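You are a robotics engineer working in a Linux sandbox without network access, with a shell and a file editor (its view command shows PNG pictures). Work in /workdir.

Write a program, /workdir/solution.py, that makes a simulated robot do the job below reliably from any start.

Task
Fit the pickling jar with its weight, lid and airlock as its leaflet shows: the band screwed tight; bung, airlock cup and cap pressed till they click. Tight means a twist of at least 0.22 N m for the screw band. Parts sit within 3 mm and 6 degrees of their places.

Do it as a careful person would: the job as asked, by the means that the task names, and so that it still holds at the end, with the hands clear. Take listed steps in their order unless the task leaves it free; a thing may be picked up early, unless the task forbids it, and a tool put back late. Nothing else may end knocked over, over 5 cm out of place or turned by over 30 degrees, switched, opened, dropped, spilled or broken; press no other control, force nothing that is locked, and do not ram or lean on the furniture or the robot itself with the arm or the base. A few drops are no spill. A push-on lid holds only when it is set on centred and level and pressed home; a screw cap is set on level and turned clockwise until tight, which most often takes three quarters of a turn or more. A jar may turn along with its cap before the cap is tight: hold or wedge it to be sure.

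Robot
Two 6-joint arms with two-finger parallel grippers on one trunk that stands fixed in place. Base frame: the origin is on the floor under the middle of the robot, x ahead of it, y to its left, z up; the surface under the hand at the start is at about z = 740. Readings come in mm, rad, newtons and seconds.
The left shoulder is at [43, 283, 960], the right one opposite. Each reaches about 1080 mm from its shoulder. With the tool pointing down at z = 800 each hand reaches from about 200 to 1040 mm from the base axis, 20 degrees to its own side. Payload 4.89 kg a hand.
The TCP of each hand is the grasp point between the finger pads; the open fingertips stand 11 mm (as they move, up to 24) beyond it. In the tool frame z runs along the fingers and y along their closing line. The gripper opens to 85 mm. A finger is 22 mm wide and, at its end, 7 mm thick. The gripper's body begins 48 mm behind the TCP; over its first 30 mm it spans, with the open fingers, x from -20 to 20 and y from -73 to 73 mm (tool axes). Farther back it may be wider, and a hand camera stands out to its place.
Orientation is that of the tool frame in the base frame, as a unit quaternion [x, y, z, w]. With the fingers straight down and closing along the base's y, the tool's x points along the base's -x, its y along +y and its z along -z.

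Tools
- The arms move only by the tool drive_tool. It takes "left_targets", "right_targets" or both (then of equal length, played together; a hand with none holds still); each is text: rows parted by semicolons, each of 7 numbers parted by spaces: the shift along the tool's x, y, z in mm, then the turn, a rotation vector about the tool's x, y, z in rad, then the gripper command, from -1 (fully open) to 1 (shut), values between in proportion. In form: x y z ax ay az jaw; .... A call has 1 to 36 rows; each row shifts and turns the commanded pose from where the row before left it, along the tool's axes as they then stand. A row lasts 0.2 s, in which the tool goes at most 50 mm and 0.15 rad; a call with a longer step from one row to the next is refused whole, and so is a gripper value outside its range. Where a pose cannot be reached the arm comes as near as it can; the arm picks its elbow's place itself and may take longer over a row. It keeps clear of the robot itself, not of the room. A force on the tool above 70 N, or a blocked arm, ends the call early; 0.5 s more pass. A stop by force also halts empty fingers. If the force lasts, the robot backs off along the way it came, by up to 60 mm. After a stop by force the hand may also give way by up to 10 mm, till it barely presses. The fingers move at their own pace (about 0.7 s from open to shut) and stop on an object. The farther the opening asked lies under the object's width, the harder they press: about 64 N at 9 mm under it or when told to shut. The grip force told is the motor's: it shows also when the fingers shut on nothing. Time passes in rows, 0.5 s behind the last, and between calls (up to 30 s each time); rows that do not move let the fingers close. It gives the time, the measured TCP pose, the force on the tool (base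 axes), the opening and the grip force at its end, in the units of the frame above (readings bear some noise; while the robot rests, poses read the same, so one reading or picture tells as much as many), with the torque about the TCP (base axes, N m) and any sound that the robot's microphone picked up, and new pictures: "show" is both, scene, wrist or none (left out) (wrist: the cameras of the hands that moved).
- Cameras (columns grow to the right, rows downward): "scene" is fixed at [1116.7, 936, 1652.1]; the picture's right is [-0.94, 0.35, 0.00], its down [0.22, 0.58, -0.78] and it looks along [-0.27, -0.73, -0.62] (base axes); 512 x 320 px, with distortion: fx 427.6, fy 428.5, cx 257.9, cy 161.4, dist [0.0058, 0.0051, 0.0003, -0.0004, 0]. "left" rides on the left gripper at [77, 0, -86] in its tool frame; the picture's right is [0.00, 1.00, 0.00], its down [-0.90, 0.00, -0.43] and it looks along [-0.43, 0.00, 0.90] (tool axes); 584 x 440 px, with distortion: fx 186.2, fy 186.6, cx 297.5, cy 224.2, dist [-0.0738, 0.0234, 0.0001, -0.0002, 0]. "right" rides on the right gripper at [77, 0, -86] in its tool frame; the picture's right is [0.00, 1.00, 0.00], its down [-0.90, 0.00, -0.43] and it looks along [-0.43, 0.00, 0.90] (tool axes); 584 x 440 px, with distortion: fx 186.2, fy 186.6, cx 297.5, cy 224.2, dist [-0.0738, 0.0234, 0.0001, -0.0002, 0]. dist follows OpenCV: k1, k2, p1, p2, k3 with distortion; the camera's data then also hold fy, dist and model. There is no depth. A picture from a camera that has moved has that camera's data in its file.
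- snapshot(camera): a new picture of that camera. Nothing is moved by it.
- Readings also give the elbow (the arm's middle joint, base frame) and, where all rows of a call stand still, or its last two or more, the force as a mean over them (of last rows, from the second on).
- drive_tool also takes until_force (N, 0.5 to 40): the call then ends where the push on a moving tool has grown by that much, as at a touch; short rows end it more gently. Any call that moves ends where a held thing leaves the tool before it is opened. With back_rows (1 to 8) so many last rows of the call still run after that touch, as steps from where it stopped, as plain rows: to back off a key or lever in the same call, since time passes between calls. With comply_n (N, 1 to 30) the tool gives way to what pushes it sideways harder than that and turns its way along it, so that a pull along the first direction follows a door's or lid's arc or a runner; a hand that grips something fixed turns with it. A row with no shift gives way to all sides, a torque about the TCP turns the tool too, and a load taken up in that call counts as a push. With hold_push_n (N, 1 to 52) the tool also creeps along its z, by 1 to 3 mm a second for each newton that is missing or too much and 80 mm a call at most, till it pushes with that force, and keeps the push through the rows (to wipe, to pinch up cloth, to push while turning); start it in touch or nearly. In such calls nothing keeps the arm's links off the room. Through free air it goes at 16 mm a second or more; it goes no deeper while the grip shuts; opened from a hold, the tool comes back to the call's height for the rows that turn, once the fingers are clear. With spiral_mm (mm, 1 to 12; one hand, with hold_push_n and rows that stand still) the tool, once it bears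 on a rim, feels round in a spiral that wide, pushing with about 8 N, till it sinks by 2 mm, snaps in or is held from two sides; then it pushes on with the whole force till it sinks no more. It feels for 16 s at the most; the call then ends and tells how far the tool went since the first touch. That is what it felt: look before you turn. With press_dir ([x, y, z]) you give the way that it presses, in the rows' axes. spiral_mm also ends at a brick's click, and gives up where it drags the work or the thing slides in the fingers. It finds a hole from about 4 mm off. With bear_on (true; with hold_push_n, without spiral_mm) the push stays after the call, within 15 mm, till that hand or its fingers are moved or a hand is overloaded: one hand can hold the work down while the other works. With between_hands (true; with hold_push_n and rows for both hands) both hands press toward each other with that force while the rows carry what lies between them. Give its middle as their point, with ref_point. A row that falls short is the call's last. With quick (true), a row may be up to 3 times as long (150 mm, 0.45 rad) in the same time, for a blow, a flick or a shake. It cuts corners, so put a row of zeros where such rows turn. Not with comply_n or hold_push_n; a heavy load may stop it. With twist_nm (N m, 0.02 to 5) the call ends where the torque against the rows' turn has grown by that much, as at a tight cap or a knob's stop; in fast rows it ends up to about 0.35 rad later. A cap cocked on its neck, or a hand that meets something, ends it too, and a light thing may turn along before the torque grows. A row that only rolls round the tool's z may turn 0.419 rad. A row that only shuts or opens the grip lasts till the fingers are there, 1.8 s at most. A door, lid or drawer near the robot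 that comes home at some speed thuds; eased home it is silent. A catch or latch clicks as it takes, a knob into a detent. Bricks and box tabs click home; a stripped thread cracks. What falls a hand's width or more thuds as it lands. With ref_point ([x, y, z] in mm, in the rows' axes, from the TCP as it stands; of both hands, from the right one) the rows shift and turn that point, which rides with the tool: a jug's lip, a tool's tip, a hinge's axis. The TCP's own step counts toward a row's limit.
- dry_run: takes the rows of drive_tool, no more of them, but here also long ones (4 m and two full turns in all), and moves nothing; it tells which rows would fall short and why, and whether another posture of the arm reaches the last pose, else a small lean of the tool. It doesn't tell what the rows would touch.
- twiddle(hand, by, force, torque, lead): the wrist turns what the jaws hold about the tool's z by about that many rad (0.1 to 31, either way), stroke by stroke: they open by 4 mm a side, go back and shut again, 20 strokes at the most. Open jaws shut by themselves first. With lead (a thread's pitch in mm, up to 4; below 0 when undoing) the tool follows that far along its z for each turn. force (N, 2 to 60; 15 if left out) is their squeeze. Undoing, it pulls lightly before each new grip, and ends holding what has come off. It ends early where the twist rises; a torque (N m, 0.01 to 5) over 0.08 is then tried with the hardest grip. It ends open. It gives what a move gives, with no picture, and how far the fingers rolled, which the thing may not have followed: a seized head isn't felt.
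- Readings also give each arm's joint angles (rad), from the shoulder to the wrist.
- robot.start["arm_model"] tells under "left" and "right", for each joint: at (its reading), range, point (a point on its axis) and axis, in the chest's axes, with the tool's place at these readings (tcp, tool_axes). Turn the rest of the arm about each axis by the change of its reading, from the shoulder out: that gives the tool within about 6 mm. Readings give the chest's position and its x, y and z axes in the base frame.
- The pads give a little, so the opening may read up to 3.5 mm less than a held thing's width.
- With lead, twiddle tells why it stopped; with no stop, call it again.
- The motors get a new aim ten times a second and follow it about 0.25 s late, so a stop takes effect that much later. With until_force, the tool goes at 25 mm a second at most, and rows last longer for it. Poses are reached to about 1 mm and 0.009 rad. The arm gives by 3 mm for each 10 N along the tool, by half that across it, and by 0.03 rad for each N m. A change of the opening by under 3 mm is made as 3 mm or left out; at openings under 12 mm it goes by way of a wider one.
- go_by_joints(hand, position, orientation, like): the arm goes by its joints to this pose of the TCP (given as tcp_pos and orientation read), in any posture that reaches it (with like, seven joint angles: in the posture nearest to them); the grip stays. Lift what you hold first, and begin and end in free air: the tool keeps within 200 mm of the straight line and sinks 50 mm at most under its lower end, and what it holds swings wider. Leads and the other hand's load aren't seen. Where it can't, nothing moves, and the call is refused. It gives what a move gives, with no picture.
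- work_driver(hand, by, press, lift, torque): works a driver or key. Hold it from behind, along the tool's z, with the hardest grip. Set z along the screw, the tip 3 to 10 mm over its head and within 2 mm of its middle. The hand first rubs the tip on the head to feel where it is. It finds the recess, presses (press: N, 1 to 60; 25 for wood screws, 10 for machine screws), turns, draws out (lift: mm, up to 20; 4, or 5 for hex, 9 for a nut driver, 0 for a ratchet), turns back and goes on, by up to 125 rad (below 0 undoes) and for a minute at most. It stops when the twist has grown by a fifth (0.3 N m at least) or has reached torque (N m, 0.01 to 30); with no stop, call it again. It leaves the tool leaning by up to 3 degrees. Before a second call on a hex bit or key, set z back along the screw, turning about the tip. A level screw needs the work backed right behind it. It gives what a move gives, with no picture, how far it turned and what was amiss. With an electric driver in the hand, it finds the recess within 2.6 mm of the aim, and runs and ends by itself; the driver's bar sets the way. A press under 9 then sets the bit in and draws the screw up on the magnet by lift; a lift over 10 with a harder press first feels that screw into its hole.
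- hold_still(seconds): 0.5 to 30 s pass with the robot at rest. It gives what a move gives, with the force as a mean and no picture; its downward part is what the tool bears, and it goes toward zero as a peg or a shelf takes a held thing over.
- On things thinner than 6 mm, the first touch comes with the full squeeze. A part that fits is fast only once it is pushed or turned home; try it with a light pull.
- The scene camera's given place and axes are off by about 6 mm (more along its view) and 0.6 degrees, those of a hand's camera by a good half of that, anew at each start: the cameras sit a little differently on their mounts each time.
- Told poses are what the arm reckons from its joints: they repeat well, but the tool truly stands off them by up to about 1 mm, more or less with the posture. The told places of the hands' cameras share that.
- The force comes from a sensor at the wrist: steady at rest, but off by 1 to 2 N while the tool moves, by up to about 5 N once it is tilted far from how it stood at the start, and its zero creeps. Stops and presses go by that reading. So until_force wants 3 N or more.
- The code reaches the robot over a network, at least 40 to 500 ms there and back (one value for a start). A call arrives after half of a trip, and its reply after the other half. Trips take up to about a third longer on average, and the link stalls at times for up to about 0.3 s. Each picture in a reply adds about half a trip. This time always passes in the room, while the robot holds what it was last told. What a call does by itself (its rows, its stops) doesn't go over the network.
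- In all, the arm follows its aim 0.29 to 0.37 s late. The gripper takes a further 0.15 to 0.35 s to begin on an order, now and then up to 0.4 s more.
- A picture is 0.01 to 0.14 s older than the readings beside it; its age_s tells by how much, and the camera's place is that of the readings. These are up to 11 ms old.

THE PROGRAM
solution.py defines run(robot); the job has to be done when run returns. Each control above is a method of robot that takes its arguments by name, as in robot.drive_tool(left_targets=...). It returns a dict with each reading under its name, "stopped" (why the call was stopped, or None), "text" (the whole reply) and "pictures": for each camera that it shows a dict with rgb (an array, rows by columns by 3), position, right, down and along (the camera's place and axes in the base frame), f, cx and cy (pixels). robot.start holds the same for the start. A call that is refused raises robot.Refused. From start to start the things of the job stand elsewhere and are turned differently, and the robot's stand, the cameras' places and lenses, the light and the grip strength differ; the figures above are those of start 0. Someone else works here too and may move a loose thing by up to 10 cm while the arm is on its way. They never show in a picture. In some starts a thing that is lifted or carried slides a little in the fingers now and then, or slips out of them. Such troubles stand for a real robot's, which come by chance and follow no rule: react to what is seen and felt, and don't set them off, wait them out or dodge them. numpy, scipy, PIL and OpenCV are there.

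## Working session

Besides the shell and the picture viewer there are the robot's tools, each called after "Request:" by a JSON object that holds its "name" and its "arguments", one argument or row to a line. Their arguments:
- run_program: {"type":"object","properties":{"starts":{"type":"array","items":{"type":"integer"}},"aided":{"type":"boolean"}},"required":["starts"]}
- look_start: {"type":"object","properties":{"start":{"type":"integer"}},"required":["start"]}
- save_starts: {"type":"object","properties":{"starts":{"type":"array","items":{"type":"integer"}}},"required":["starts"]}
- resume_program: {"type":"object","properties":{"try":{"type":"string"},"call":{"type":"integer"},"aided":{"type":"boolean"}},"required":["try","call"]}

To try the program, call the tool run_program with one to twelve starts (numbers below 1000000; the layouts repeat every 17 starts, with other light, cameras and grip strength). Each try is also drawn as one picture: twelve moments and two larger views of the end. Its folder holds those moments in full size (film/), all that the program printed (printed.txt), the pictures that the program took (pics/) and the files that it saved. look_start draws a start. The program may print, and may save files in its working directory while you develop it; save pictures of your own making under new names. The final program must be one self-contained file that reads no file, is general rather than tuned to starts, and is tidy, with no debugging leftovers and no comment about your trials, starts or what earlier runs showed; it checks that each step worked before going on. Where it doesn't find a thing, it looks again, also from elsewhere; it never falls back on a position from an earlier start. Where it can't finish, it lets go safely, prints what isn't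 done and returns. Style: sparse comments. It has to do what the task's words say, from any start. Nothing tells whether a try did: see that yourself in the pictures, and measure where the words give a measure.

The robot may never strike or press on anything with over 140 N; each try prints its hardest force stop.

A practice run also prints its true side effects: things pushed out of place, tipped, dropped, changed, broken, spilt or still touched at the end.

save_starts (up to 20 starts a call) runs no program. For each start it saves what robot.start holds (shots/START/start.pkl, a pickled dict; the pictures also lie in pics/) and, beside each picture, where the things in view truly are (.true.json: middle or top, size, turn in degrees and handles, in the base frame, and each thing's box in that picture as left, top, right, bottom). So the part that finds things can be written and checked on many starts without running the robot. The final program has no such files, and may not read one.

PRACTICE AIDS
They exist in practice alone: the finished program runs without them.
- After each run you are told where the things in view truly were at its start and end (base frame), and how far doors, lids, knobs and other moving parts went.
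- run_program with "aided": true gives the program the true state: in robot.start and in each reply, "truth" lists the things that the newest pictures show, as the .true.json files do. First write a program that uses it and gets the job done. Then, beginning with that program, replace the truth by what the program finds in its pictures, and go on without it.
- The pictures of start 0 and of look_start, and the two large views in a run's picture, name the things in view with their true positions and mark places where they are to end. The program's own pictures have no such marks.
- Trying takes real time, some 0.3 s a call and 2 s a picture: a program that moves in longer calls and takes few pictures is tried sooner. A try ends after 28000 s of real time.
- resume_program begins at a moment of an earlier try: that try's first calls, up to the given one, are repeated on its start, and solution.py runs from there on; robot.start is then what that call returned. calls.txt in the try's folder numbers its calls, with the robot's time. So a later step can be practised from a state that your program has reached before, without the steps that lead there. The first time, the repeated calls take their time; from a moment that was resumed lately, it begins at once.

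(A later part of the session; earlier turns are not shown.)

```bash
cd /workdir && cat src/c_kin.py src/d_view.py
```

```text
class Arm:
    """Kinematics of one arm with its elbow up, for arrays of poses or joints."""

    def __init__(self, side, model, chest):
        at, axis = np.array(model["point"]), np.array(model["axis"])
        self.inward = 1 if side == "right" else -1
        self.base = np.asarray(chest) + at[0]
        across = axis[1]

        def length(a, b):
            return np.linalg.norm(np.cross(b - a, across))

        self.upper, self.fore, self.wrist = length(at[1], at[3]), length(at[3], at[4]), length(at[5], at[6]) / 2 ** 0.5
        self.offset = (at[5] - at[0]) @ across
        self.hand = (np.array(model["tcp"]) - at[5]) @ np.array(model["tool_axes"])[2]
        limits = np.delete(np.array(model["range"]), 2, axis=0)
        self.low = np.maximum(limits[:, 0] + 0.12, [-9, -9, 0.22, -9, 0.3, -9])
        self.high = np.minimum(limits[:, 1] - 0.12, [9, 9, 9, 9, np.pi - 0.3, 9])

    def plane(self, first_joint):
        heading = self.inward * first_joint
        c, s, zero = np.cos(heading), np.sin(heading), np.zeros_like(heading)
        return np.stack([c, s, zero], -1), np.stack([-s, c, zero], -1)

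    def joints(self, poses):
        """Joint angles for the poses, and whether each is within reach."""
        x, z = poses[..., :3, 0], poses[..., :3, 2]
        centre = poses[..., :3, 3] - self.hand * z - self.base
        radius = np.maximum(np.hypot(centre[..., 0], centre[..., 1]), 150)
        q1 = self.inward * (np.arctan2(centre[..., 1], centre[..., 0]) - np.arcsin(self.offset / radius))
        out, across = self.plane(q1)
        link = unit(np.cross(z, across))
        wrist = centre - self.wrist * link
        r, h = (wrist * out).sum(-1), wrist[..., 2]
        bend = (r * r + h * h - self.upper ** 2 - self.fore ** 2) / (2 * self.upper * self.fore)
        q3 = np.arccos(np.clip(bend, -1, 1))
        q2 = np.arctan2(r, h) - np.arctan2(self.fore * np.sin(q3), self.upper + self.fore * np.cos(q3))
        q4 = q2 + q3 + np.arctan2(link[..., 2], (link * out).sum(-1))
        q5 = np.pi / 2 - self.inward * np.arcsin(np.clip((z * across).sum(-1), -1, 1))
        q6 = self.inward * np.arctan2((np.cross(link, -x) * z).sum(-1), (link * -x).sum(-1))
        q = np.stack([q1, q2, q3, q4, q5, q6], -1)
        return q, ((q > self.low) & (q < self.high)).all(-1)

    def chain(self, q):
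        out, across = self.plane(q[..., 0])
        a, b = q[..., 1, None], q[..., 1, None] + q[..., 2, None]
        pitch, swing, roll = q[..., 3, None] - b, q[..., 4, None], self.inward * q[..., 5, None]
        elbow = self.base + self.upper * (np.sin(a) * out + np.cos(a) * UP)
        wrist = elbow + self.fore * (np.sin(b) * out + np.cos(b) * UP)
        link = np.cos(pitch) * out + np.sin(pitch) * UP
        z = np.sin(swing) * np.cross(across, link) + self.inward * np.cos(swing) * across
        x = -np.cos(roll) * link - np.sin(roll) * np.cross(z, link)
        poses = np.zeros(q.shape[:-1] + (4, 4))
        place = wrist + self.offset * across + self.wrist * link + self.hand * z
        poses[..., :3, :] = np.stack([x, np.cross(z, x), z, place], -1)
        poses[..., 3, 3] = 1
        return poses, elbow, wrist, link, self.inward * across

    def poses(self, q):
        return self.chain(q)[0]

    def link_balls(self, q):
        """Centres and radii of balls that cover the arm up to the wrist."""
        _, elbow, wrist, link, inward = self.chain(q)
        balls = [(self.base + t * (elbow - self.base) + 138 * inward, 56) for t in np.arange(0.4, 1, 0.12)]
        balls += [(elbow + d * inward, 62) for d in (150, 95, 40, -10)]
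        balls += [(elbow + t * (wrist - elbow) + 7 * inward, 54 - 12 * t) for t in np.arange(0.12, 1, 0.1)]
        balls += [(wrist + d * inward, 43) for d in (-20, 20, 60, 100)]
        balls += [(wrist + abs(self.offset) * inward + d * link, 43) for d in (-25, 15, 55)]
        return np.stack([c for c, _ in balls], -2), np.array([r for _, r in balls], float)


def gripper_balls(opening):
    """Balls (x, y, z, radius) in the tool frame that cover the gripper and its camera."""
    tip, half = fingertip(opening), opening / 2
    balls = [(0, 0, z, 41) for z in (-270, -235, -200, -165, -130)]
    balls += [(83, 0, -98, 21), (55, 0, -116, 14), (-42, 0, -90, 17), (-42, 0, -110, 17), (0, 0, -70, 24)]
    for s in (-1, 1):
        balls += [(x, s * (half + 3.5), tip - 4, 4) for x in (-7.5, 0, 7.5)]
        balls += [(x, s * (half + 6), tip - z, 6.5) for x in (-5, 5) for z in (12, 23, 34)]
        balls += [(0, s * (half + 14), tip - 48, 16), (0, s * (half / 2 + 33), tip - 66, 20),
                  (0, s * (half / 5 + 46), tip - 90, 21), (0, s * 25, -82, 24)]
    return np.array(balls, float)


class View:
    """One picture with its camera; for a hand's camera also the tool's pose and the convex bodies that it carries."""

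    def __init__(self, picture, mount=np.eye(4), tool=None, bodies=()):
        self.picture, self.rgb = picture, picture["rgb"].astype(np.float32)
        self.told = frame(picture["position"], np.column_stack([picture[k] for k in ("right", "down", "along")]))
        self.pose, self.tool, self.bodies = self.told @ mount, tool, bodies
        self.focal = np.array([picture["f"], picture.get("fy", picture["f"])])
        self.centre = np.array([picture["cx"], picture["cy"]])
        self.dist = np.array(picture.get("dist", np.zeros(5)), float)

    def project(self, points, pose=None):
        pose = self.pose if pose is None else pose
        local = (points - pose[:3, 3]) @ pose[:3, :3]
        x, y = np.moveaxis(np.clip(local[..., :2] / np.maximum(local[..., 2:], 1e-3), -2.2, 2.2), -1, 0)
        (k1, k2, p1, p2, k3), r = self.dist, x * x + y * y
        gain = 1 + r * (k1 + r * (k2 + r * k3))
        bent = [x * gain + 2 * p1 * x * y + p2 * (r + 2 * x * x), y * gain + p1 * (r + 2 * y * y) + 2 * p2 * x * y]
        return np.stack(bent, -1) * self.focal + self.centre

    def rays(self, pixels):
        """Directions through the pixels, in the camera's frame."""
        flat = ((np.asarray(pixels, float) - self.centre) / self.focal).reshape(-1, 1, 2)
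        flat = cv2.undistortPointsIter(flat, np.eye(3), self.dist, None, None, (cv2.TERM_CRITERIA_COUNT, 20, 0))[:, 0]
        return unit(np.column_stack([flat, np.ones(len(flat))]))

    def ground(self, pixels, height):
        """Where the rays through the pixels reach that height."""
        rays = self.rays(pixels) @ self.pose[:3, :3].T
        return self.pose[:3, 3] + rays * ((height - self.pose[2, 3]) / np.minimum(rays[:, 2], -1e-3))[:, None]

    @staticmethod
    def sample(image, pixels):
        flat = np.asarray(pixels, np.float32).reshape(-1, 2)
        padded = np.pad(flat, ((0, -len(flat) % 256), (0, 0))).reshape(-1, 256, 2)
        values = cv2.remap(image, padded, None, cv2.INTER_LINEAR)
        return values.reshape(-1, *image.shape[2:])[:len(flat)].reshape(pixels.shape[:-1] + image.shape[2:])

    def cover(self, *bodies):
        """A mask of what convex bodies, given by their corners, cover."""
        mask = np.zeros(self.rgb.shape[:2], np.uint8)
        for corners in bodies:
            lines = np.linspace(corners[:, None], corners[None], 4).reshape(-1, 3)
            lines = lines[(lines - self.pose[:3, 3]) @ self.pose[:3, 2] > 5]
            if len(lines):
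                cv2.fillConvexPoly(mask, cv2.convexHull(np.round(self.project(lines)).astype(np.int32)), 1)
        return mask

    @cached_property
    def open(self):
        """1 where the gripper does not hide the scene."""
        mask = self.cover(*[carry(self.tool, corners) for corners in self.bodies])
        mask[[0, -1]] = mask[:, [0, -1]] = 1
        return (1 - cv2.dilate(mask, np.ones((5, 5), np.uint8))).astype(np.float32)

    def shows(self, points):
        return self.sample(self.open, self.project(points)) > 0.9

    @cached_property
    def colours(self):
        """Logarithms of red over green, blue over green, and green."""
        return np.log(cv2.GaussianBlur(self.rgb, (0, 0), 0.8) + 8) @ np.array([[1, 0, 0], [-1, -1, 1], [0, 1, 0]], np.float32)

    @cached_property
    def tones(self):
        """Brightness and two colour differences, in which edges are looked for."""
        mix = np.array([[0.33, 0.34, 0.33], [0.9, -0.9, 0], [0.35, 0.35, -0.7]], np.float32)
        return cv2.GaussianBlur(self.rgb @ mix.T, (0, 0), 0.7)

    def grain_of(self, tones):
        """The doubled direction across the edge at each pixel, of length near 1 where it is distinct."""
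        gx, gy = (cv2.Sobel(tones, -1, *order, scale=1 / 8) for order in ((1, 0), (0, 1)))
        tensor = np.stack([(gx * gx - gy * gy).sum(-1), 2 * (gx * gy).sum(-1), (gx * gx + gy * gy).sum(-1)], -1)
        tensor = cv2.GaussianBlur(tensor, (0, 0), 0.6)
        return tensor[..., :2] / (tensor[..., 2:] + self.faint ** 2)

    @cached_property
    def grain(self):
        return self.grain_of(self.tones) * self.open[..., None]

    @cached_property
    def faint(self):
        """The slope of an edge that only just stands out of the noise."""
        slopes = np.linalg.norm(self.tones[:, 2:] - self.tones[:, :-2], axis=-1) / 2
        return max(2.5 * np.percentile(slopes[self.open[:, 1:-1] > 0], 40), 3.0)

    def nearest_edges(self, pixels, normals, reach):
        """How far along each normal the likeliest edge lies, and how distinct it is."""
        steps = np.arange(-2 * reach - 1.5, 2 * reach + 1.6, 0.5)
        along = np.arange(-1, 2)[:, None, None, None] * normals[:, None, ::-1] * [1, -1]
        lines = self.sample(self.tones, pixels[:, None] + steps[:, None] * normals[:, None] + along).mean(0)
        slope = np.linalg.norm(lines[:, 2:] - lines[:, :-2], axis=-1)
        before, peak, after = slope[:, :-2], slope[:, 1:-1], slope[:, 2:]
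        places = steps[2:-2] + 0.25 * (before - after) / np.minimum(before - 2 * peak + after, -1e-6)
        merit = ((peak > before) & (peak >= after)) * np.sqrt(peak) * np.exp(-0.5 * (steps[2:-2] / reach) ** 2)
        best = np.arange(len(pixels)), merit.argmax(1)
        found = merit[best] > 0
        return places[best] * found, found * peak[best] ** 2 / (peak[best] ** 2 + 2 * self.faint ** 2)


def gripper_hulls(opening):
    """Convex pieces of the gripper, as corners in the tool frame."""
    tip, half = fingertip(opening), opening / 2
    sections = [(11, [(half, tip), (half + 7, tip), (half + 12.5, tip - 8), (half + 14, tip - 38), (half, tip - 38)]),
                (19, [(half + 1, tip - 37), (half + 16, tip - 35), (24, -62), (4, -62)]),
                (14, [(half + 6, tip - 40), (half + 20, tip - 33), (half / 2 + 54, tip - 72), (62, -90), (20, -70)]),
                (37, [(0, -68), (42, -68), (42, -100), (0, -100)]), (19, [(0, -48), (26, -48), (26, -70), (0, -70)])]
    return [np.array([(x, s * y, z) for x in (-depth, depth) for y, z in outline]) for s in (-1, 1) for depth, outline in sections]


def find_mount(views):
    """How a hand's camera truly sits, relative to its told place, from features that several views share."""
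    sift, spots = cv2.SIFT_create(900, contrastThreshold=0.015), []
    for view in views:
        mask = cv2.erode(view.open.astype(np.uint8), np.ones((13, 13), np.uint8))
        points, marks = sift.detectAndCompute(view.rgb.mean(-1).astype(np.uint8), mask)
        spots.append((view.rays([np.array(p.pt) - 0.25 for p in points]), marks))
    pairs = []
    for (a, (rays_a, marks_a)), (b, (rays_b, marks_b)) in combinations(zip(views, spots), 2):
        near = [(m.queryIdx, m.trainIdx) for m, n in cv2.BFMatcher().knnMatch(marks_a, marks_b, k=2) if m.distance < 0.7 * n.distance]
        if len(near) > 10:
            i, j = np.array(near).T
            pairs.append((a.told, b.told, rays_a[i], rays_b[j]))

    def misses(change):
        mount, errors = frame(change[:3], rotation(change[3:] / 500)), []
        for a, b, rays_a, rays_b in pairs:
            a, b = a @ mount, b @ mount
            rays_a, rays_b, base = rays_a @ a[:3, :3].T, rays_b @ b[:3, :3].T, unit(b[:3, 3] - a[:3, 3])
            across_a, across_b = np.cross(rays_a, base), np.cross(rays_b, base)
            errors.append((across_a * rays_b).sum(1) / np.sqrt((across_a ** 2 + across_b ** 2).sum(1) + 1e-3))
        return np.concatenate(errors + [change / 2000]) * views[0].focal[0]

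    change = np.zeros(6)
    for scale in (2, 0.6, 0.25):
        change = optimize.least_squares(misses, change, loss="cauchy", f_scale=scale).x
    return frame(change[:3], rotation(change[3:] / 500))
```

```bash
cd /workdir && cat src/e_fit.py
```

```text
def visible_edges(part, pose, view, others=(), spacing=2.5):
    """Points on the edges of a part that a view shows, in the part's frame, with their pixels and normals."""
    eye = carry(np.linalg.inv(pose), view.pose[:3, 3])
    step = spacing * np.linalg.norm(eye) / view.focal[0]
    heading, lines = np.arctan2(eye[1], eye[0]), []
    for r, z in part.rims:
        count = max(int(2 * np.pi * r / step), 6)
        turn = heading + np.arange(count) * 2 * np.pi / count
        lines.append([(r + 0 * turn, turn + ahead, z + 0 * turn) for ahead in (0, 0.02)])
    for (r0, z0), (r1, z1) in part.flanks:
        grazing = (r0 + (r1 - r0) * (eye[2] - z0) / (z1 - z0)) / max(np.hypot(*eye[:2]), 1e-3)
        count = int((z1 - z0) * np.hypot(*unit(eye)[:2]) / step)
        if abs(grazing) < 1 and count:
            share = np.tile((np.arange(count) + 0.5) / count, 2)
            turn = heading + np.repeat([-1, 1], count) * np.arccos(grazing)
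            lines.append([(r0 + (r1 - r0) * s, turn, z0 + (z1 - z0) * s) for s in (share, share + 0.02)])
    r, turn, z = np.moveaxis(np.concatenate(lines, -1), 1, 0)
    points, ahead = np.stack([r * np.cos(turn), r * np.sin(turn), z], -1)
    pixels = view.project(carry(pose, points))
    normals = unit(view.project(carry(pose, ahead)) - pixels)[:, ::-1] * [1, -1]
    sight = points[:, None] + unit(eye - points)[:, None] * np.arange(1, 75, 1.5)[:, None]
    seen = (view.sample(view.open, pixels) > 0.9) & (part.distance(sight).min(1) > -0.45)
    for other in others:
        if not other.clear:
            seen &= other.distance(carry(np.linalg.inv(other.pose) @ pose, 2 * sight - points[:, None] - 0.5)).min(1) > -0.3
    return points[seen], pixels[seen], normals[seen]


def freedom(shift, turn=(0, 0, 0), axes=np.eye(3)):
    """How far a part may be from its supposed pose: along and about the axes."""
    return np.kron(np.eye(2), axes) * np.concatenate([shift, turn])


def match_edges(part, pose, view, others, reach):
    """A function of the poses of part and camera that tells by how many pixels the part's edges miss those in the view."""
    points, pixels, normals = visible_edges(part, pose, view, others)
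    if not len(points):
        return lambda pose, camera=None: np.zeros(0)
    offsets, weights = view.nearest_edges(pixels, normals, reach)

    def misses(pose, camera=None):
        error = ((view.project(carry(pose, points), camera) - pixels) * normals).sum(1) - offsets
        return np.sign(error) * np.sqrt(weights * np.log1p((error / (0.45 * reach)) ** 2))

    return misses


def fit_edges(part, pose, views, slack, others=(), reaches=(2.5, 1.6, 1.1, 0.9)):
    """The pose near the given one at which the part's edges lie best on those in the views."""
    pivot = carry(pose, UP * part.height / 2)

    def moved(change):
        shift, turn = np.split(slack @ change, 2)
        return frame(pivot + shift, rotation(turn)) @ shifted(pose, -pivot)

    change = np.zeros(6)
    for reach in reaches:
        matches = [match_edges(part, moved(change), view, others, reach) for view in views]
        change = optimize.least_squares(lambda c: np.concatenate([c] + [m(moved(c)) for m in matches]), change, max_nfev=8, x_scale="jac").x
    return moved(change)


def doubled(normals):
    """The directions with their angles doubled, so that opposite ones are alike."""
    x, y = np.moveaxis(normals, -1, 0)
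    return np.stack([x * x - y * y, 2 * x * y], -1)


def edge_scores(part, pose, views, shifts, others=()):
    """For each shift of the part, how well its edges agree with the views, from about 0 to 1."""
    total, count = np.zeros(len(shifts)), 0
    for view in views:
        points, _, normals = visible_edges(part, pose, view, others)
        if len(points):
            total += (view.sample(view.grain, view.project(carry(pose, points) + shifts[:, None])) * doubled(normals)).sum((1, 2))
            count += len(points)
    return total / max(count, 20)


def agreement(part, pose, views, others=()):
    """How well a part at that pose explains the views, by its edges and its colour."""
    score = edge_scores(part, pose, views, np.zeros((1, 3)), others)[0]
    pixels = np.vstack([view.colours[view.cover(carry(pose, part.skin())) * view.open > 0] for view in views])
    if part.colour and len(pixels):
        mismatch = np.percentile(np.linalg.norm((pixels - part.colour) * [1.5, 1, 0], axis=1), 25)
        score -= max(mismatch - (0.4 if part.clear else 0.17), 0)
    return score


def match_resting(part, poses, views, shifts, others):
    """Tries each pose at all shifts and fits the likeliest; returns the best score and pose, upright if nearly so."""
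    scores = np.array([edge_scores(part, pose, views, shifts, others) for pose in poses])
    fits = []
    for i in np.argsort(-scores.max(1))[:4]:
        if scores[i].max() > 0.7 * scores.max() or not fits:
            pose = shifted(poses[i], shifts[scores[i].argmax()])
            pose = fit_edges(part, pose, views, freedom((2, 2, 1), (0.03, 0.03, 0.1)), others)
            if angle_between(pose[:3, 2], UP) < 0.09:
                pose = frame(carry(pose, UP * part.centre) - UP * part.centre)
                pose = fit_edges(part, pose, views, freedom((1, 1, 0.5)), others, (1.1, 0.9))
            fits.append((agreement(part, pose, views, others), pose))
    return max(fits, key=lambda fit: fit[0])


def match_level(part, pose, views, others, reach):
    """The best score and pose of a part that may have moved sideways."""
    shifts = lattice((int(reach / 1.5),) * 2 + (0,), 1.5)
    pose = shifted(pose, shifts[edge_scores(part, pose, views, shifts, others).argmax()])
    pose = fit_edges(part, pose, views, freedom((1, 1, 0)), others, (1.6, 1.1, 0.9))
    return agreement(part, pose, views, others), pose


def match_held(part, hold, before, after):
    """How far a held part has slid along the fingers between two views, and how alike its edges then look."""
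    points, _, normals = visible_edges(part, before.tool @ hold, before, spacing=1.5)
    slides = np.arange(-48, 49) / 4
    pixels = before.project(carry(before.tool, carry(hold, points) + slides[:, None, None] * UP))
    offsets, weights = before.nearest_edges(pixels[48], normals, 1.2)
    pixels += offsets[:, None] * normals

    def features(view, pixels):
        across = view.sample(view.tones, pixels[..., None, :] + np.linspace(-3.2, 3.2, 9)[:, None] * normals[:, None])
        slopes = np.linalg.norm(np.diff(across, axis=-2), axis=-1)
        strength = (view.sample(view.grain, pixels) * doubled(normals)).sum(-1) * slopes[..., 3:5].mean(-1) ** 0.3
        slopes -= slopes.mean(-1, keepdims=True)
        return strength @ weights ** 2, slopes / np.sqrt((slopes ** 2).sum(-1, keepdims=True) + view.faint ** 2)

    (strength, profiles), (strengths, tried) = features(before, pixels[48]), features(after, pixels)
    scores = 0.6 * strengths / (strength + 1) + 0.4 * (tried * profiles).sum((1, 2)) / ((profiles ** 2).sum() + 1)
    best = (scores - 0.004 * abs(slides) - 0.03 * (slides != 0)).argmax()
    return slides[best], scores[best]
```

```bash
cd /workdir && cat /tmp/e_table_draft.py; diff /tmp/e_table_draft.py src/e_table.py
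```

```text
class Table:
    """What stands on the table, as far as it has been seen."""

    LEAFLET = np.array([(96.5, 0), (-37, 265), (-96.5, 0)])
    LEAFLET_WIDTH = 420
    TRAY = 100  # half its width
    STEP = 3
    GRID = np.stack(np.meshgrid(np.arange(450, 1200, STEP), np.arange(-690, 691, STEP), [0.0], indexing="ij"), -1)[:, :, 0]

    def __init__(self):
        self.parts, self.sockets = make_parts(), make_sockets()
        self.jar = self.parts[0]
        self.stack = [self.jar]
        self.leaflet, self.trays = None, []
        self.heaps = np.zeros((0, 3))
        self.sought_in_vain = {part: [] for part in self.parts}

    def others(self, but):
        return [thing for thing in self.parts + self.sockets if thing.pose is not None and thing is not but]

    def leaflet_distance(self, points):
        local = carry(np.linalg.inv(self.leaflet), points)
        front, top, back = self.LEAFLET
        faces = [(local[..., ::2] - a) @ unit([(b - a)[1], (a - b)[0]]) for a, b in ((front, top), (top, back))]
        beside = np.maximum(abs(local[..., 1]) - self.LEAFLET_WIDTH / 2, 0)
        return np.hypot(beside, np.maximum(np.max(faces + [local[..., 2] - top[1]], 0), 0))

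    def distance(self, points, but=None):
        """How far each point is from the nearest thing."""
        distance = self.leaflet_distance(points) - 5
        for past in self.past_trays(points):
            distance = np.minimum(distance, np.hypot(np.maximum(abs(past + 2) - 2, 0), np.maximum(points[..., 2] - TRAY_RIM, 0)))
        for thing in self.others(but):
            distance = np.minimum(distance, thing.distance(carry(np.linalg.inv(thing.pose), points)))
        if len(self.heaps):
            distance = np.minimum(distance, cKDTree(self.heaps).query(points, distance_upper_bound=80)[0])
        return distance

    def find_leaflet(self, views):
        """Places the sheet so that it is white just inside its border and not just outside."""
        front, top, _ = np.insert(self.LEAFLET, 1, 0, axis=1)
        length, side = np.linalg.norm(top - front), self.LEAFLET_WIDTH / 2
        papers = [np.exp(-(view.colours[..., :2] ** 2).sum(-1) / 0.04) * (view.colours[..., 2] > 4.3) * view.open for view in views]
        best = np.array([520.0, 0, 0])
        for step, counts in ((16, (13, 20, 6)), (6, (4, 4, 4)), (2, (4, 4, 4))):
            tries = best + lattice(counts, (step, step, step / 250))
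            turns, scores = Rotation.from_rotvec(tries[:, 2:] * UP).as_matrix(), 0
            for sign in (1, -1):
                margin = sign * (step + 6)
                border = [(s * (side - margin), t * length) for s in (-1, 1) for t in np.linspace(0.05, 0.95, 7)]
                border += [(s * side, t) for s in np.linspace(-0.95, 0.95, 8) for t in (margin, length - margin)]
                points = [front + [0, y, 0] + t * (top - front) / length for y, t in border]
                points = np.array(points + [(x, s * (side - margin), 0) for s in (-1, 1) for x in np.linspace(-70, 80, 12)])
                points = points @ turns.transpose(0, 2, 1) + (tries * [1, 1, 0] + TABLE * UP)[:, None]
                scores += sign * sum(view.sample(paper, view.project(points)).mean(1) for view, paper in zip(views, papers))
            best = tries[scores.argmax()]
        if scores.max() > 0.05 * len(views):
            self.leaflet = frame((*best[:2], TABLE), rotation(best[2] * UP))

    def find_trays(self, views):
        """Looks for the two square rims in a map of edges as from straight above."""
        points, grain, total = self.GRID + TRAY_RIM * UP, 0, 1e-3
        for view in views:
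            weight = (view.shows(points) * (300 / np.linalg.norm(points - view.pose[:3, 3], axis=-1)) ** 3)[..., None]
            grain, total = grain + weight * view.grain_of(view.sample(view.tones, view.project(points))), total + weight
        grain = (grain / total).astype(np.float32)
        normals = np.array([(1, 0), (0, 1), (-1, 0), (0, -1)])[:, None]
        rim = (self.TRAY - 2) * (normals + np.linspace(-0.85, 0.85, 9)[:, None] * normals[..., ::-1])

        def scores(tries, image):
            c, s = np.cos(tries[:, 2]), np.sin(tries[:, 2])
            turns = np.moveaxis(np.array([[c, s], [-s, c]]), -1, 0)[:, None]
            cells = (rim @ turns + tries[:, None, None, :2] - self.GRID[0, 0, :2]) / self.STEP
            sides = (View.sample(image, cells[..., ::-1]) * doubled((normals @ turns)[..., ::-1])).sum(-1).mean(-1)
            return np.sort(sides)[:, :3].mean(1)

        tries = lattice((28, 56, 13), (8, 8, 0.06)) + [780, 0, 0]
        merits = np.concatenate([scores(some, cv2.GaussianBlur(grain, (0, 0), 1)) for some in np.array_split(tries, 20)])
        self.trays = []
        for _ in range(2):
            best = tries[merits.argmax()]
            merits[np.linalg.norm((tries - best)[:, :2], axis=1) < 180] = 0
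            near = best + lattice((8, 8, 7), (1, 1, 0.008))
            fine = scores(near, grain)
            if fine.max() > 0.45:
                x, y, turn = near[fine.argmax()]
                self.trays.append(frame((x, y, 0), rotation(turn * UP)))

    def past_trays(self, points):
        """For each tray, how far outside it each point lies as seen from above."""
        return [abs(carry(np.linalg.inv(tray), points)[..., :2]).max(-1) - self.TRAY for tray in self.trays]

    def floor(self, point):
        """The point on the table or a tray that lies under the given one."""
        return np.array([*point[:2], TRAY_FLOOR if any(past < 0 for past in self.past_trays(point)) else TABLE])

    @staticmethod
    def agreed(views, images, points, share=0.5):
        """A quantile of what the images show at the points, over the views that show them from near by."""
        values = np.array([view.sample(image, view.project(points)) for view, image in zip(views, images)])
        ranges = np.array([np.where(view.shows(points), np.linalg.norm(points - view.pose[:3, 3], axis=-1), np.inf) for view in views])
        values[~(ranges < ranges.min(0) + 200)] = np.inf
        values.sort(0)
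        picks = (share * np.isfinite(values).sum(0)).astype(int)
        return np.nan_to_num(np.take_along_axis(values, picks[None], 0)[0], posinf=0)

    def overhead(self, views):
        """The colours just over the table as from straight above, and how they differ from the wood round them."""
        points = self.GRID + (TABLE + 18) * UP
        colours = self.agreed(views, [view.colours for view in views], points)
        wood = np.median(colours[(abs(points[..., :2] - [830, 0]) < [150, 400]).all(-1) & (colours[..., 2] > 0)], 0)
        colours[(self.leaflet_distance(points) < 3) | (colours[..., 2] == 0)] = wood
        around = cv2.resize(ndimage.median_filter(colours[::5, ::5], (11, 11, 1)), colours.shape[1::-1])
        return colours - around * UP, colours - around

    def map_obstacles(self, views):
        """Notes coloured heaps that are none of the parts."""
        points = self.GRID[::4, ::4, None] + np.arange(TABLE + 12, TABLE + 135, 12)[:, None] * UP
        tints = [abs(view.colours @ np.array([0.89, 0.46, 0], np.float32)) for view in views]
        labels = ndimage.label((self.agreed(views, tints, points, 0.1) > 0.15) & (self.distance(points) > 14))[0]
        footprints = np.bincount(labels[..., 0].ravel())
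        self.heaps = points[np.isin(labels, np.nonzero(footprints[1:] > 30)[0] + 1)]

    def likely_spots(self, part, overhead):
        """Places where a patch of the part's size and colour stands out, with the colour's mismatch."""
        blur = np.array([1, 1, 0]) * min(part.radius, 36) / 2.2 / self.STEP
        colours, contrast = (ndimage.gaussian_filter(m, blur) for m in overhead)
        mismatch = np.linalg.norm((colours - part.colour) * [1.5, 1, 0.5], axis=-1)
        merit = np.minimum(np.linalg.norm(contrast * [1, 1, 0.5], axis=-1), 0.25) - mismatch
        merit -= 0.0015 * np.maximum(abs(self.GRID[..., :2] - [800, 0]) - [230, 430], 0).sum(-1)
        peaks = merit == ndimage.maximum_filter(merit, 7)
        spots = self.GRID[peaks] + (TABLE + 18) * UP
        free = self.distance(spots, part) > 5
        for other in self.others(part):
            free &= np.linalg.norm((spots - other.middle)[:, :2], axis=1) > other.radius * (other.tilt < 0.4)
        return [(self.floor(spots[i]), mismatch[peaks][i]) for i in np.argsort(-merit[peaks]) if free[i]][:8]

    def find(self, part, views, overhead):
        """Looks for a part all over the table."""
        shifts = lattice([int(3 + part.radius ** 2 / 100)] * 2 + [1], (2.4, 2.4, 4))
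        best = (0.36, None)
        for spot, mismatch in self.likely_spots(part, overhead):
            if best[0] < 0.6 - mismatch / 2:
                around = spot + lattice((1, 1, 1), 15 + part.radius / 2) + part.centre * UP
                near = sorted(views, key=lambda v: np.linalg.norm(v.pose[:3, 3] - spot) - 500 * v.shows(around).mean())[:4]
                score, pose = match_resting(part, [shifted(pose, spot) for pose in part.rests], near, shifts, self.others(part))
                score -= 0.08 * sum(np.linalg.norm(pose[:3, 3] - place) < 15 for place in self.sought_in_vain[part])
                best = max(best, (score - mismatch / 2, pose), key=lambda fit: fit[0])
        if best[1] is not None:
            self.place(part, best[1])

    def take_stock(self, views):
        """Finds the jar and the loose parts anew, the most distinct first; what is not found has no pose."""
        for thing in self.parts + self.sockets:
            thing.pose = None
        self.heaps = np.zeros((0, 3))
        self.find_trays(views)
        overhead, named = self.overhead(views), {part.name: part for part in self.parts}
        for part in map(named.get, ("jar", "bell", "bung", "cap", "follower", "lid", "weight", "band", "cup")):
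            if part is self.jar or part not in self.stack:
                self.find(part, views, overhead)
        self.map_obstacles(views)

    def place(self, part, pose):
        """Notes a part's pose; what is fitted moves with the jar, and what nearly rests on the table or a tray does so."""
        if part in self.stack:
            for fitted in self.stack:
                fitted.pose = frame((*carry(pose, UP * part.height)[:2], fitted.seat))
            return
        centre = carry(pose, UP * part.centre)
        rest = min(part.rests, key=lambda rest: abs(rest[2, 2] - pose[2, 2]) + 0.01 * angle_between(rest[:3, 2], pose[:3, 2]))
        heading = np.arctan2(*pose[1::-1, 2]) - np.arctan2(*rest[1::-1, 2])
        rest = frame(self.floor(centre), rotation(heading * UP)) @ rest
        near = angle_between(rest[:3, 2], pose[:3, 2]) < 0.09 and abs(carry(rest, UP * part.centre) - centre)[2] < 6.5
        part.pose = rest if near else pose

    def measure(self, part, views, reach=10):
        """Corrects a part's pose from close views; returns the height at which it was seen, less the one noted, or None."""
        centre, others, least = carry(part.pose, UP * part.centre), self.others(part), part.least
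        if part in self.stack:
            score, pose = match_level(part, part.pose, views, others, 12)
        elif centre[2] < TABLE + 70:
            poses = [part.pose] + [shifted(pose, self.floor(centre)) for pose in part.rests]
            score, pose = match_resting(part, poses, views, lattice((6, 6, 1), (2, 2, 3)), others)
        else:
            poses = [frame(centre - UP * part.centre)]
            score, pose = match_resting(part, poses, views, lattice((5, 5, 4), 2), others)
        return score > least

    def confirm(self, part, view):
        """Tells whether one more view shows the part where it is thought to be, unless the gripper hides it."""
        score, pose = match_level(part, part.pose, [view], self.others(part), 7.5)
        return (score > 0.35 and np.linalg.norm(pose - part.pose) < 3.5) or view.shows(carry(part.pose, part.skin())).mean() < 0.4

    def find_sockets(self, part, views):
        """Notes the tray's sockets near a part, where they may be in the fingers' way."""
        spot = frame((*part.middle[:2], TRAY_FLOOR))
        for socket in self.sockets:
            socket.pose = None
        for socket in self.sockets:
            shifts = lattice((32, 32, 0), 1.6)
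            shifts = shifts[self.distance(spot[:3, 3] + shifts + socket.height * UP) > socket.radius - 3]
            if len(shifts):
                score, pose = match_resting(socket, [spot], views, shifts, ())
                socket.pose = pose if score > 0.5 else None

    def cells(self, points):
        cells = np.round((points[..., :2] - self.GRID[0, 0, :2]) / self.STEP).astype(int)
        return tuple(np.moveaxis(np.clip(cells, 0, np.subtract(self.GRID.shape[:2], 1)), -1, 0))

    def clutter(self, centres, radii):
        """How likely it is that the lowest of some balls come down on a ridge."""
        low = np.interp(centres[..., 2] - radii, (TABLE + 13, TABLE + 16, TABLE + 30), (1, 0.3, 0))
        return (low * np.maximum(self.relief[self.cells(centres)] - 0.4, 0)).max(-1)

    def note_bump(self, point):
        self.relief += 2 * (np.linalg.norm((self.GRID - point)[..., :2], axis=-1) < 7)

    def bare_spot(self, part):
        """A clear and even place on the table, not far from the jar."""
        spots = lattice((12, 30, 0), 10) + [740, 0, TABLE]
        room = np.min([self.distance(spots + z * UP, part) for z in (15, 70)], 0)
        cost = np.maximum(95 - room, 0) + 0.05 * np.linalg.norm(spots - self.jar.pose[:3, 3], axis=1)
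        cost += 600 * ndimage.uniform_filter(1.0 * (self.relief > 0.7), 90 // self.STEP)[self.cells(spots)]
        return spots[(cost + 0.03 * np.linalg.norm(spots - part.middle, axis=1)).argmin()]
165c165
<         """Notes a part's pose; what is fitted moves with the jar, and what nearly rests on the table or a tray does so."""
---
>         """Notes a part's pose; what is fitted moves with the jar, and what is low rests on the table or a tray."""
169,175c169,171
<             return
<         centre = carry(pose, UP * part.centre)
<         rest = min(part.rests, key=lambda rest: abs(rest[2, 2] - pose[2, 2]) + 0.01 * angle_between(rest[:3, 2], pose[:3, 2]))
<         heading = np.arctan2(*pose[1::-1, 2]) - np.arctan2(*rest[1::-1, 2])
<         rest = frame(self.floor(centre), rotation(heading * UP)) @ rest
<         near = angle_between(rest[:3, 2], pose[:3, 2]) < 0.09 and abs(carry(rest, UP * part.centre) - centre)[2] < 6.5
<         part.pose = rest if near else pose
---
>         else:
>             gaps = np.array([TABLE, TRAY_FLOOR]) - carry(pose, part.skin(36))[:, 2].min()
>             part.pose = shifted(pose, UP * (gaps * (abs(gaps) < 3)).sum())
177,178c173,174
<     def measure(self, part, views, reach=10):
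<         """Corrects a part's pose from close views; returns the height at which it was seen, less the one noted, or None."""
---
>     def measure(self, part, views):
>         """Corrects a part's pose from close views; tells whether it is there."""
183c179
<             poses = [part.pose] + [shifted(pose, self.floor(centre)) for pose in part.rests]
---
>             poses = [part.pose] + [shifted(pose, (*centre[:2], TABLE + 3)) for pose in part.rests]
184a181,187
>         elif part.seat + part.height < self.jar.top[2]:
>             score, pose = match_level(part, frame((*centre[:2], part.seat)), views, others, 6)
>             least = 0.28
>         else:
>             score, pose = match_resting(part, [frame(centre - UP * part.centre)], views, lattice((5, 5, 4), 2), others)
>         if score > least:
>             self.place(part, pose)
186,187c189
<             poses = [frame(centre - UP * part.centre)]
<             score, pose = match_resting(part, poses, views, lattice((5, 5, 4), 2), others)
---
>             self.sought_in_vain[part].append(part.pose[:3, 3])
191c193
<         """Tells whether one more view shows the part where it is thought to be, unless the gripper hides it."""
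---
>         """Tells whether one more view shows the part where it is thought to be."""
193c195
<         return (score > 0.35 and np.linalg.norm(pose - part.pose) < 3.5) or view.shows(carry(part.pose, part.skin())).mean() < 0.4
---
>         return score > 0.35 and np.linalg.norm(pose - part.pose) < 3.5
```

```bash
cd /workdir && cat src/f_hand.py
```

```text
class Hand:
    """One arm with its gripper and camera."""

    MARGIN = 18

    def __init__(self, job, side):
        self.job, self.side = job, side
        self.sign = 1 if side == "left" else -1
        self.arm = Arm(side, job.reading["arm_model"][side], job.reading["chest position"])
        self.opening = FULL_OPENING
        self.load = self.grip = self.hold = self.sight = self.other = None
        self.mount = np.eye(4)
        self.tare()

    def read(self, name):
        return np.array(self.job.reading[f"{self.side}_{name}"], float)

    @property
    def pose(self):
        return frame(self.read("tcp_pos"), Rotation.from_quat(self.read("orientation")).as_matrix())

    @property
    def joints(self):
        return np.delete(self.read("joint angles"), 2)

    @property
    def force(self):
        return self.read("wrist_force") - self.zero[0]

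    @property
    def torque(self):
        return self.read("torque") - self.zero[1]

    def tare(self):
        self.zero = self.read("wrist_force"), self.read("torque")

    def look(self, at_load=False):
        picture = self.job.robot.snapshot(camera=self.side)["pictures"][self.side]
        load = [carry(self.hold, self.load.skin())] if self.load and not at_load else []
        return View(picture, self.mount, self.pose, gripper_hulls(self.read("grip_width")) + load)

    def send(self, rows, **options):
        """Plays the rows and tells whether they were stopped."""
        jaw = np.clip(1 - (self.opening + 0.5) / 43, -1, 1)
        for first in range(0, len(rows), 36):
            text = ";".join(" ".join(f"{v:.5f}" for v in (*row, jaw)) for row in rows[first:first + 36])
            reply = self.job.reading = self.job.robot.drive_tool(**{f"{self.side}_targets": text}, **options)
            self.job.heard += str(reply.get("heard", ""))
            if self.load and "held thing" in (reply["stopped"] or ""):
                part, self.load = self.load, None
                part.pose = self.pose @ self.hold
                raise Lost(f"the {part.name} left the fingers")
            if reply["stopped"]:
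                return True
        return False

    def follow(self, poses, pace=40, **options):
        """Goes through the poses in straight lines, at most pace mm a row."""
        rows, here = [], self.pose
        for pose in poses:
            shift, turn = pose[:3, 3] - here[:3, 3], rotation_vector(here[:3, :3].T @ pose[:3, :3])
            count = int(max(np.linalg.norm(shift) / pace, np.linalg.norm(turn) / 0.145)) + 1
            rows += [(*(shift / count @ here[:3, :3] @ rotation(turn * i / count)), *(turn / count)) for i in range(count)]
            here = pose
        return self.send(rows, **options)

    def move(self, *poses, pace=40):
        stopped = self.follow(poses, pace)
        if stopped or np.linalg.norm(self.pose[:3, 3] - poses[-1][:3, 3]) > 12:
            raise Trouble(f"the {self.side} arm was held up")

    def shift(self, by, pace=40, **options):
        return self.follow([shifted(self.pose, by)], pace, **options)

    def settle(self, pose, pace=40):
        """Goes to the pose and trims what is left of the error."""
        for _ in range(4):
            self.move(pose, pace=pace)
            if np.linalg.norm((self.pose - pose)[:2, 3]) < 0.4:
                break

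    def bear(self, force):
        """Moves up or down until the hand presses with that force."""
        floor = self.pose[2, 3] - 4
        for _ in range(5):
            missing = force - self.force[2]
            if abs(missing) < 1.5 + force / 10 or (missing > 0 and self.pose[2, 3] < floor):
                break
            self.shift(-0.48 * missing * UP, 3)

    def set_opening(self, opening):
        self.opening = min(opening, FULL_OPENING)
        self.send([np.zeros(6)])

    def balls(self, poses, opening, points=()):
        """Centres and radii of balls that cover the arm, the gripper and points in the tool frame."""
        balls = np.vstack([gripper_balls(opening), np.pad(np.reshape(points, (-1, 3)), ((0, 0), (0, 1)))])
        centres = np.einsum("...ij,nj->...ni", poses[..., :3, :3], balls[:, :3]) + poses[..., None, :3, 3]
        links, link_radii = self.arm.link_balls(self.arm.joints(poses)[0])
        return np.concatenate([centres, links], -2), np.concatenate([balls[:, 3], link_radii + 6])

    def room(self, poses):
        """The clearance of arm and load at each pose."""
        centres, radii = self.balls(poses, self.opening, carry(self.hold, self.load.skin()) if self.load else ())
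        distances = [self.job.table.distance(centres, self.load), self.other.distance(centres), centres[..., 2] - TABLE - 15]
        return (np.min(distances, 0) - radii).min(-1)

    def lowest(self, poses):
        """The height of the lowest point of fingers and load at each pose."""
        centres, radii = self.balls(poses, self.opening, carry(self.hold, self.load.skin()) if self.load else ())
        return (centres[..., 2] - radii).min(-1)

    def can_stand(self, poses):
        return self.arm.joints(poses)[1] & (self.room(poses) > 14)

    def distance(self, points):
        """How far each point is from this arm, with a wide berth."""
        body = carry(self.pose, [(0, 0, z) for z in range(-270, 1, 45)] + [CAMERA[:3, 3]])
        return cKDTree(np.vstack([self.arm.link_balls(self.joints)[0], body])).query(points, distance_upper_bound=200)[0] - 85

    def waypoints(self, pose):
        """Reachable joint angles at and over a pose."""
        inward = unit((self.arm.base - pose[:3, 3]) * [1, 1, 0])
        shifts = [np.zeros(3), -40 * pose[:3, 2], -90 * pose[:3, 2] + 40 * UP]
        shifts += [up * UP + back * inward for up in (35, 80, 140, 210, 290) for back in (0, up / 2)]
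        q, reachable = self.arm.joints(np.array([shifted(pose, s) for s in shifts]))
        return [q[0]] + list(q[1:][reachable[1:]])

    def route(self, goal):
        """The shortest clear way to the goal over a few waypoints, as poses."""
        first, last = self.waypoints(self.pose), self.waypoints(goal)
        high = self.arm.joints(np.array([frame((x, self.sign * 280, 1130), DOWN) for x in (600, 780)]))[0]
        nodes = np.array(first + last + list(high))
        places = self.arm.poses(nodes)[:, :3, 3]
        a, b = 0, len(first)
        ends = np.clip(self.room(np.array([self.pose, goal])), -3, 8) - 2

        def length(i, j):
            return max(np.linalg.norm(places[i] - places[j]), 260 * abs(nodes[i] - nodes[j]).max())

        def stretch(i, j, step):
            return self.arm.poses(np.linspace(nodes[i], nodes[j], int(length(i, j) / step) + 2))

        @cache
        def clear(i, j):
            poses = stretch(i, j, 12)
            wanted = [end + 0.15 * np.linalg.norm(poses[:, :3, 3] - places[k], axis=1) for end, k in zip(ends, (a, b))]
            return (self.room(poses) >= np.minimum(np.min(wanted, 0), self.MARGIN)).all()

        ways = [list(dict.fromkeys([a, i, *via, j, b])) for i in range(b) for j in range(b, b + len(last))
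                for via in ([], [len(nodes) - 2], [len(nodes) - 1])]
        for way in sorted(ways, key=lambda way: sum(length(*pair) + 5 for pair in pairwise(way))):
            if all(clear(*pair) for pair in pairwise(way)):
                return [pose for pair in pairwise(way) for pose in stretch(*pair, 33)][1:]
        raise Trouble(f"no clear way for the {self.side} arm")

    def travel(self, goal):
        self.move(*self.route(goal), pace=48)

    def park(self):
        rest = frame((520, self.sign * 520, 1090), DOWN)
        if np.linalg.norm(self.pose - rest) > 10:
            self.travel(rest)
```

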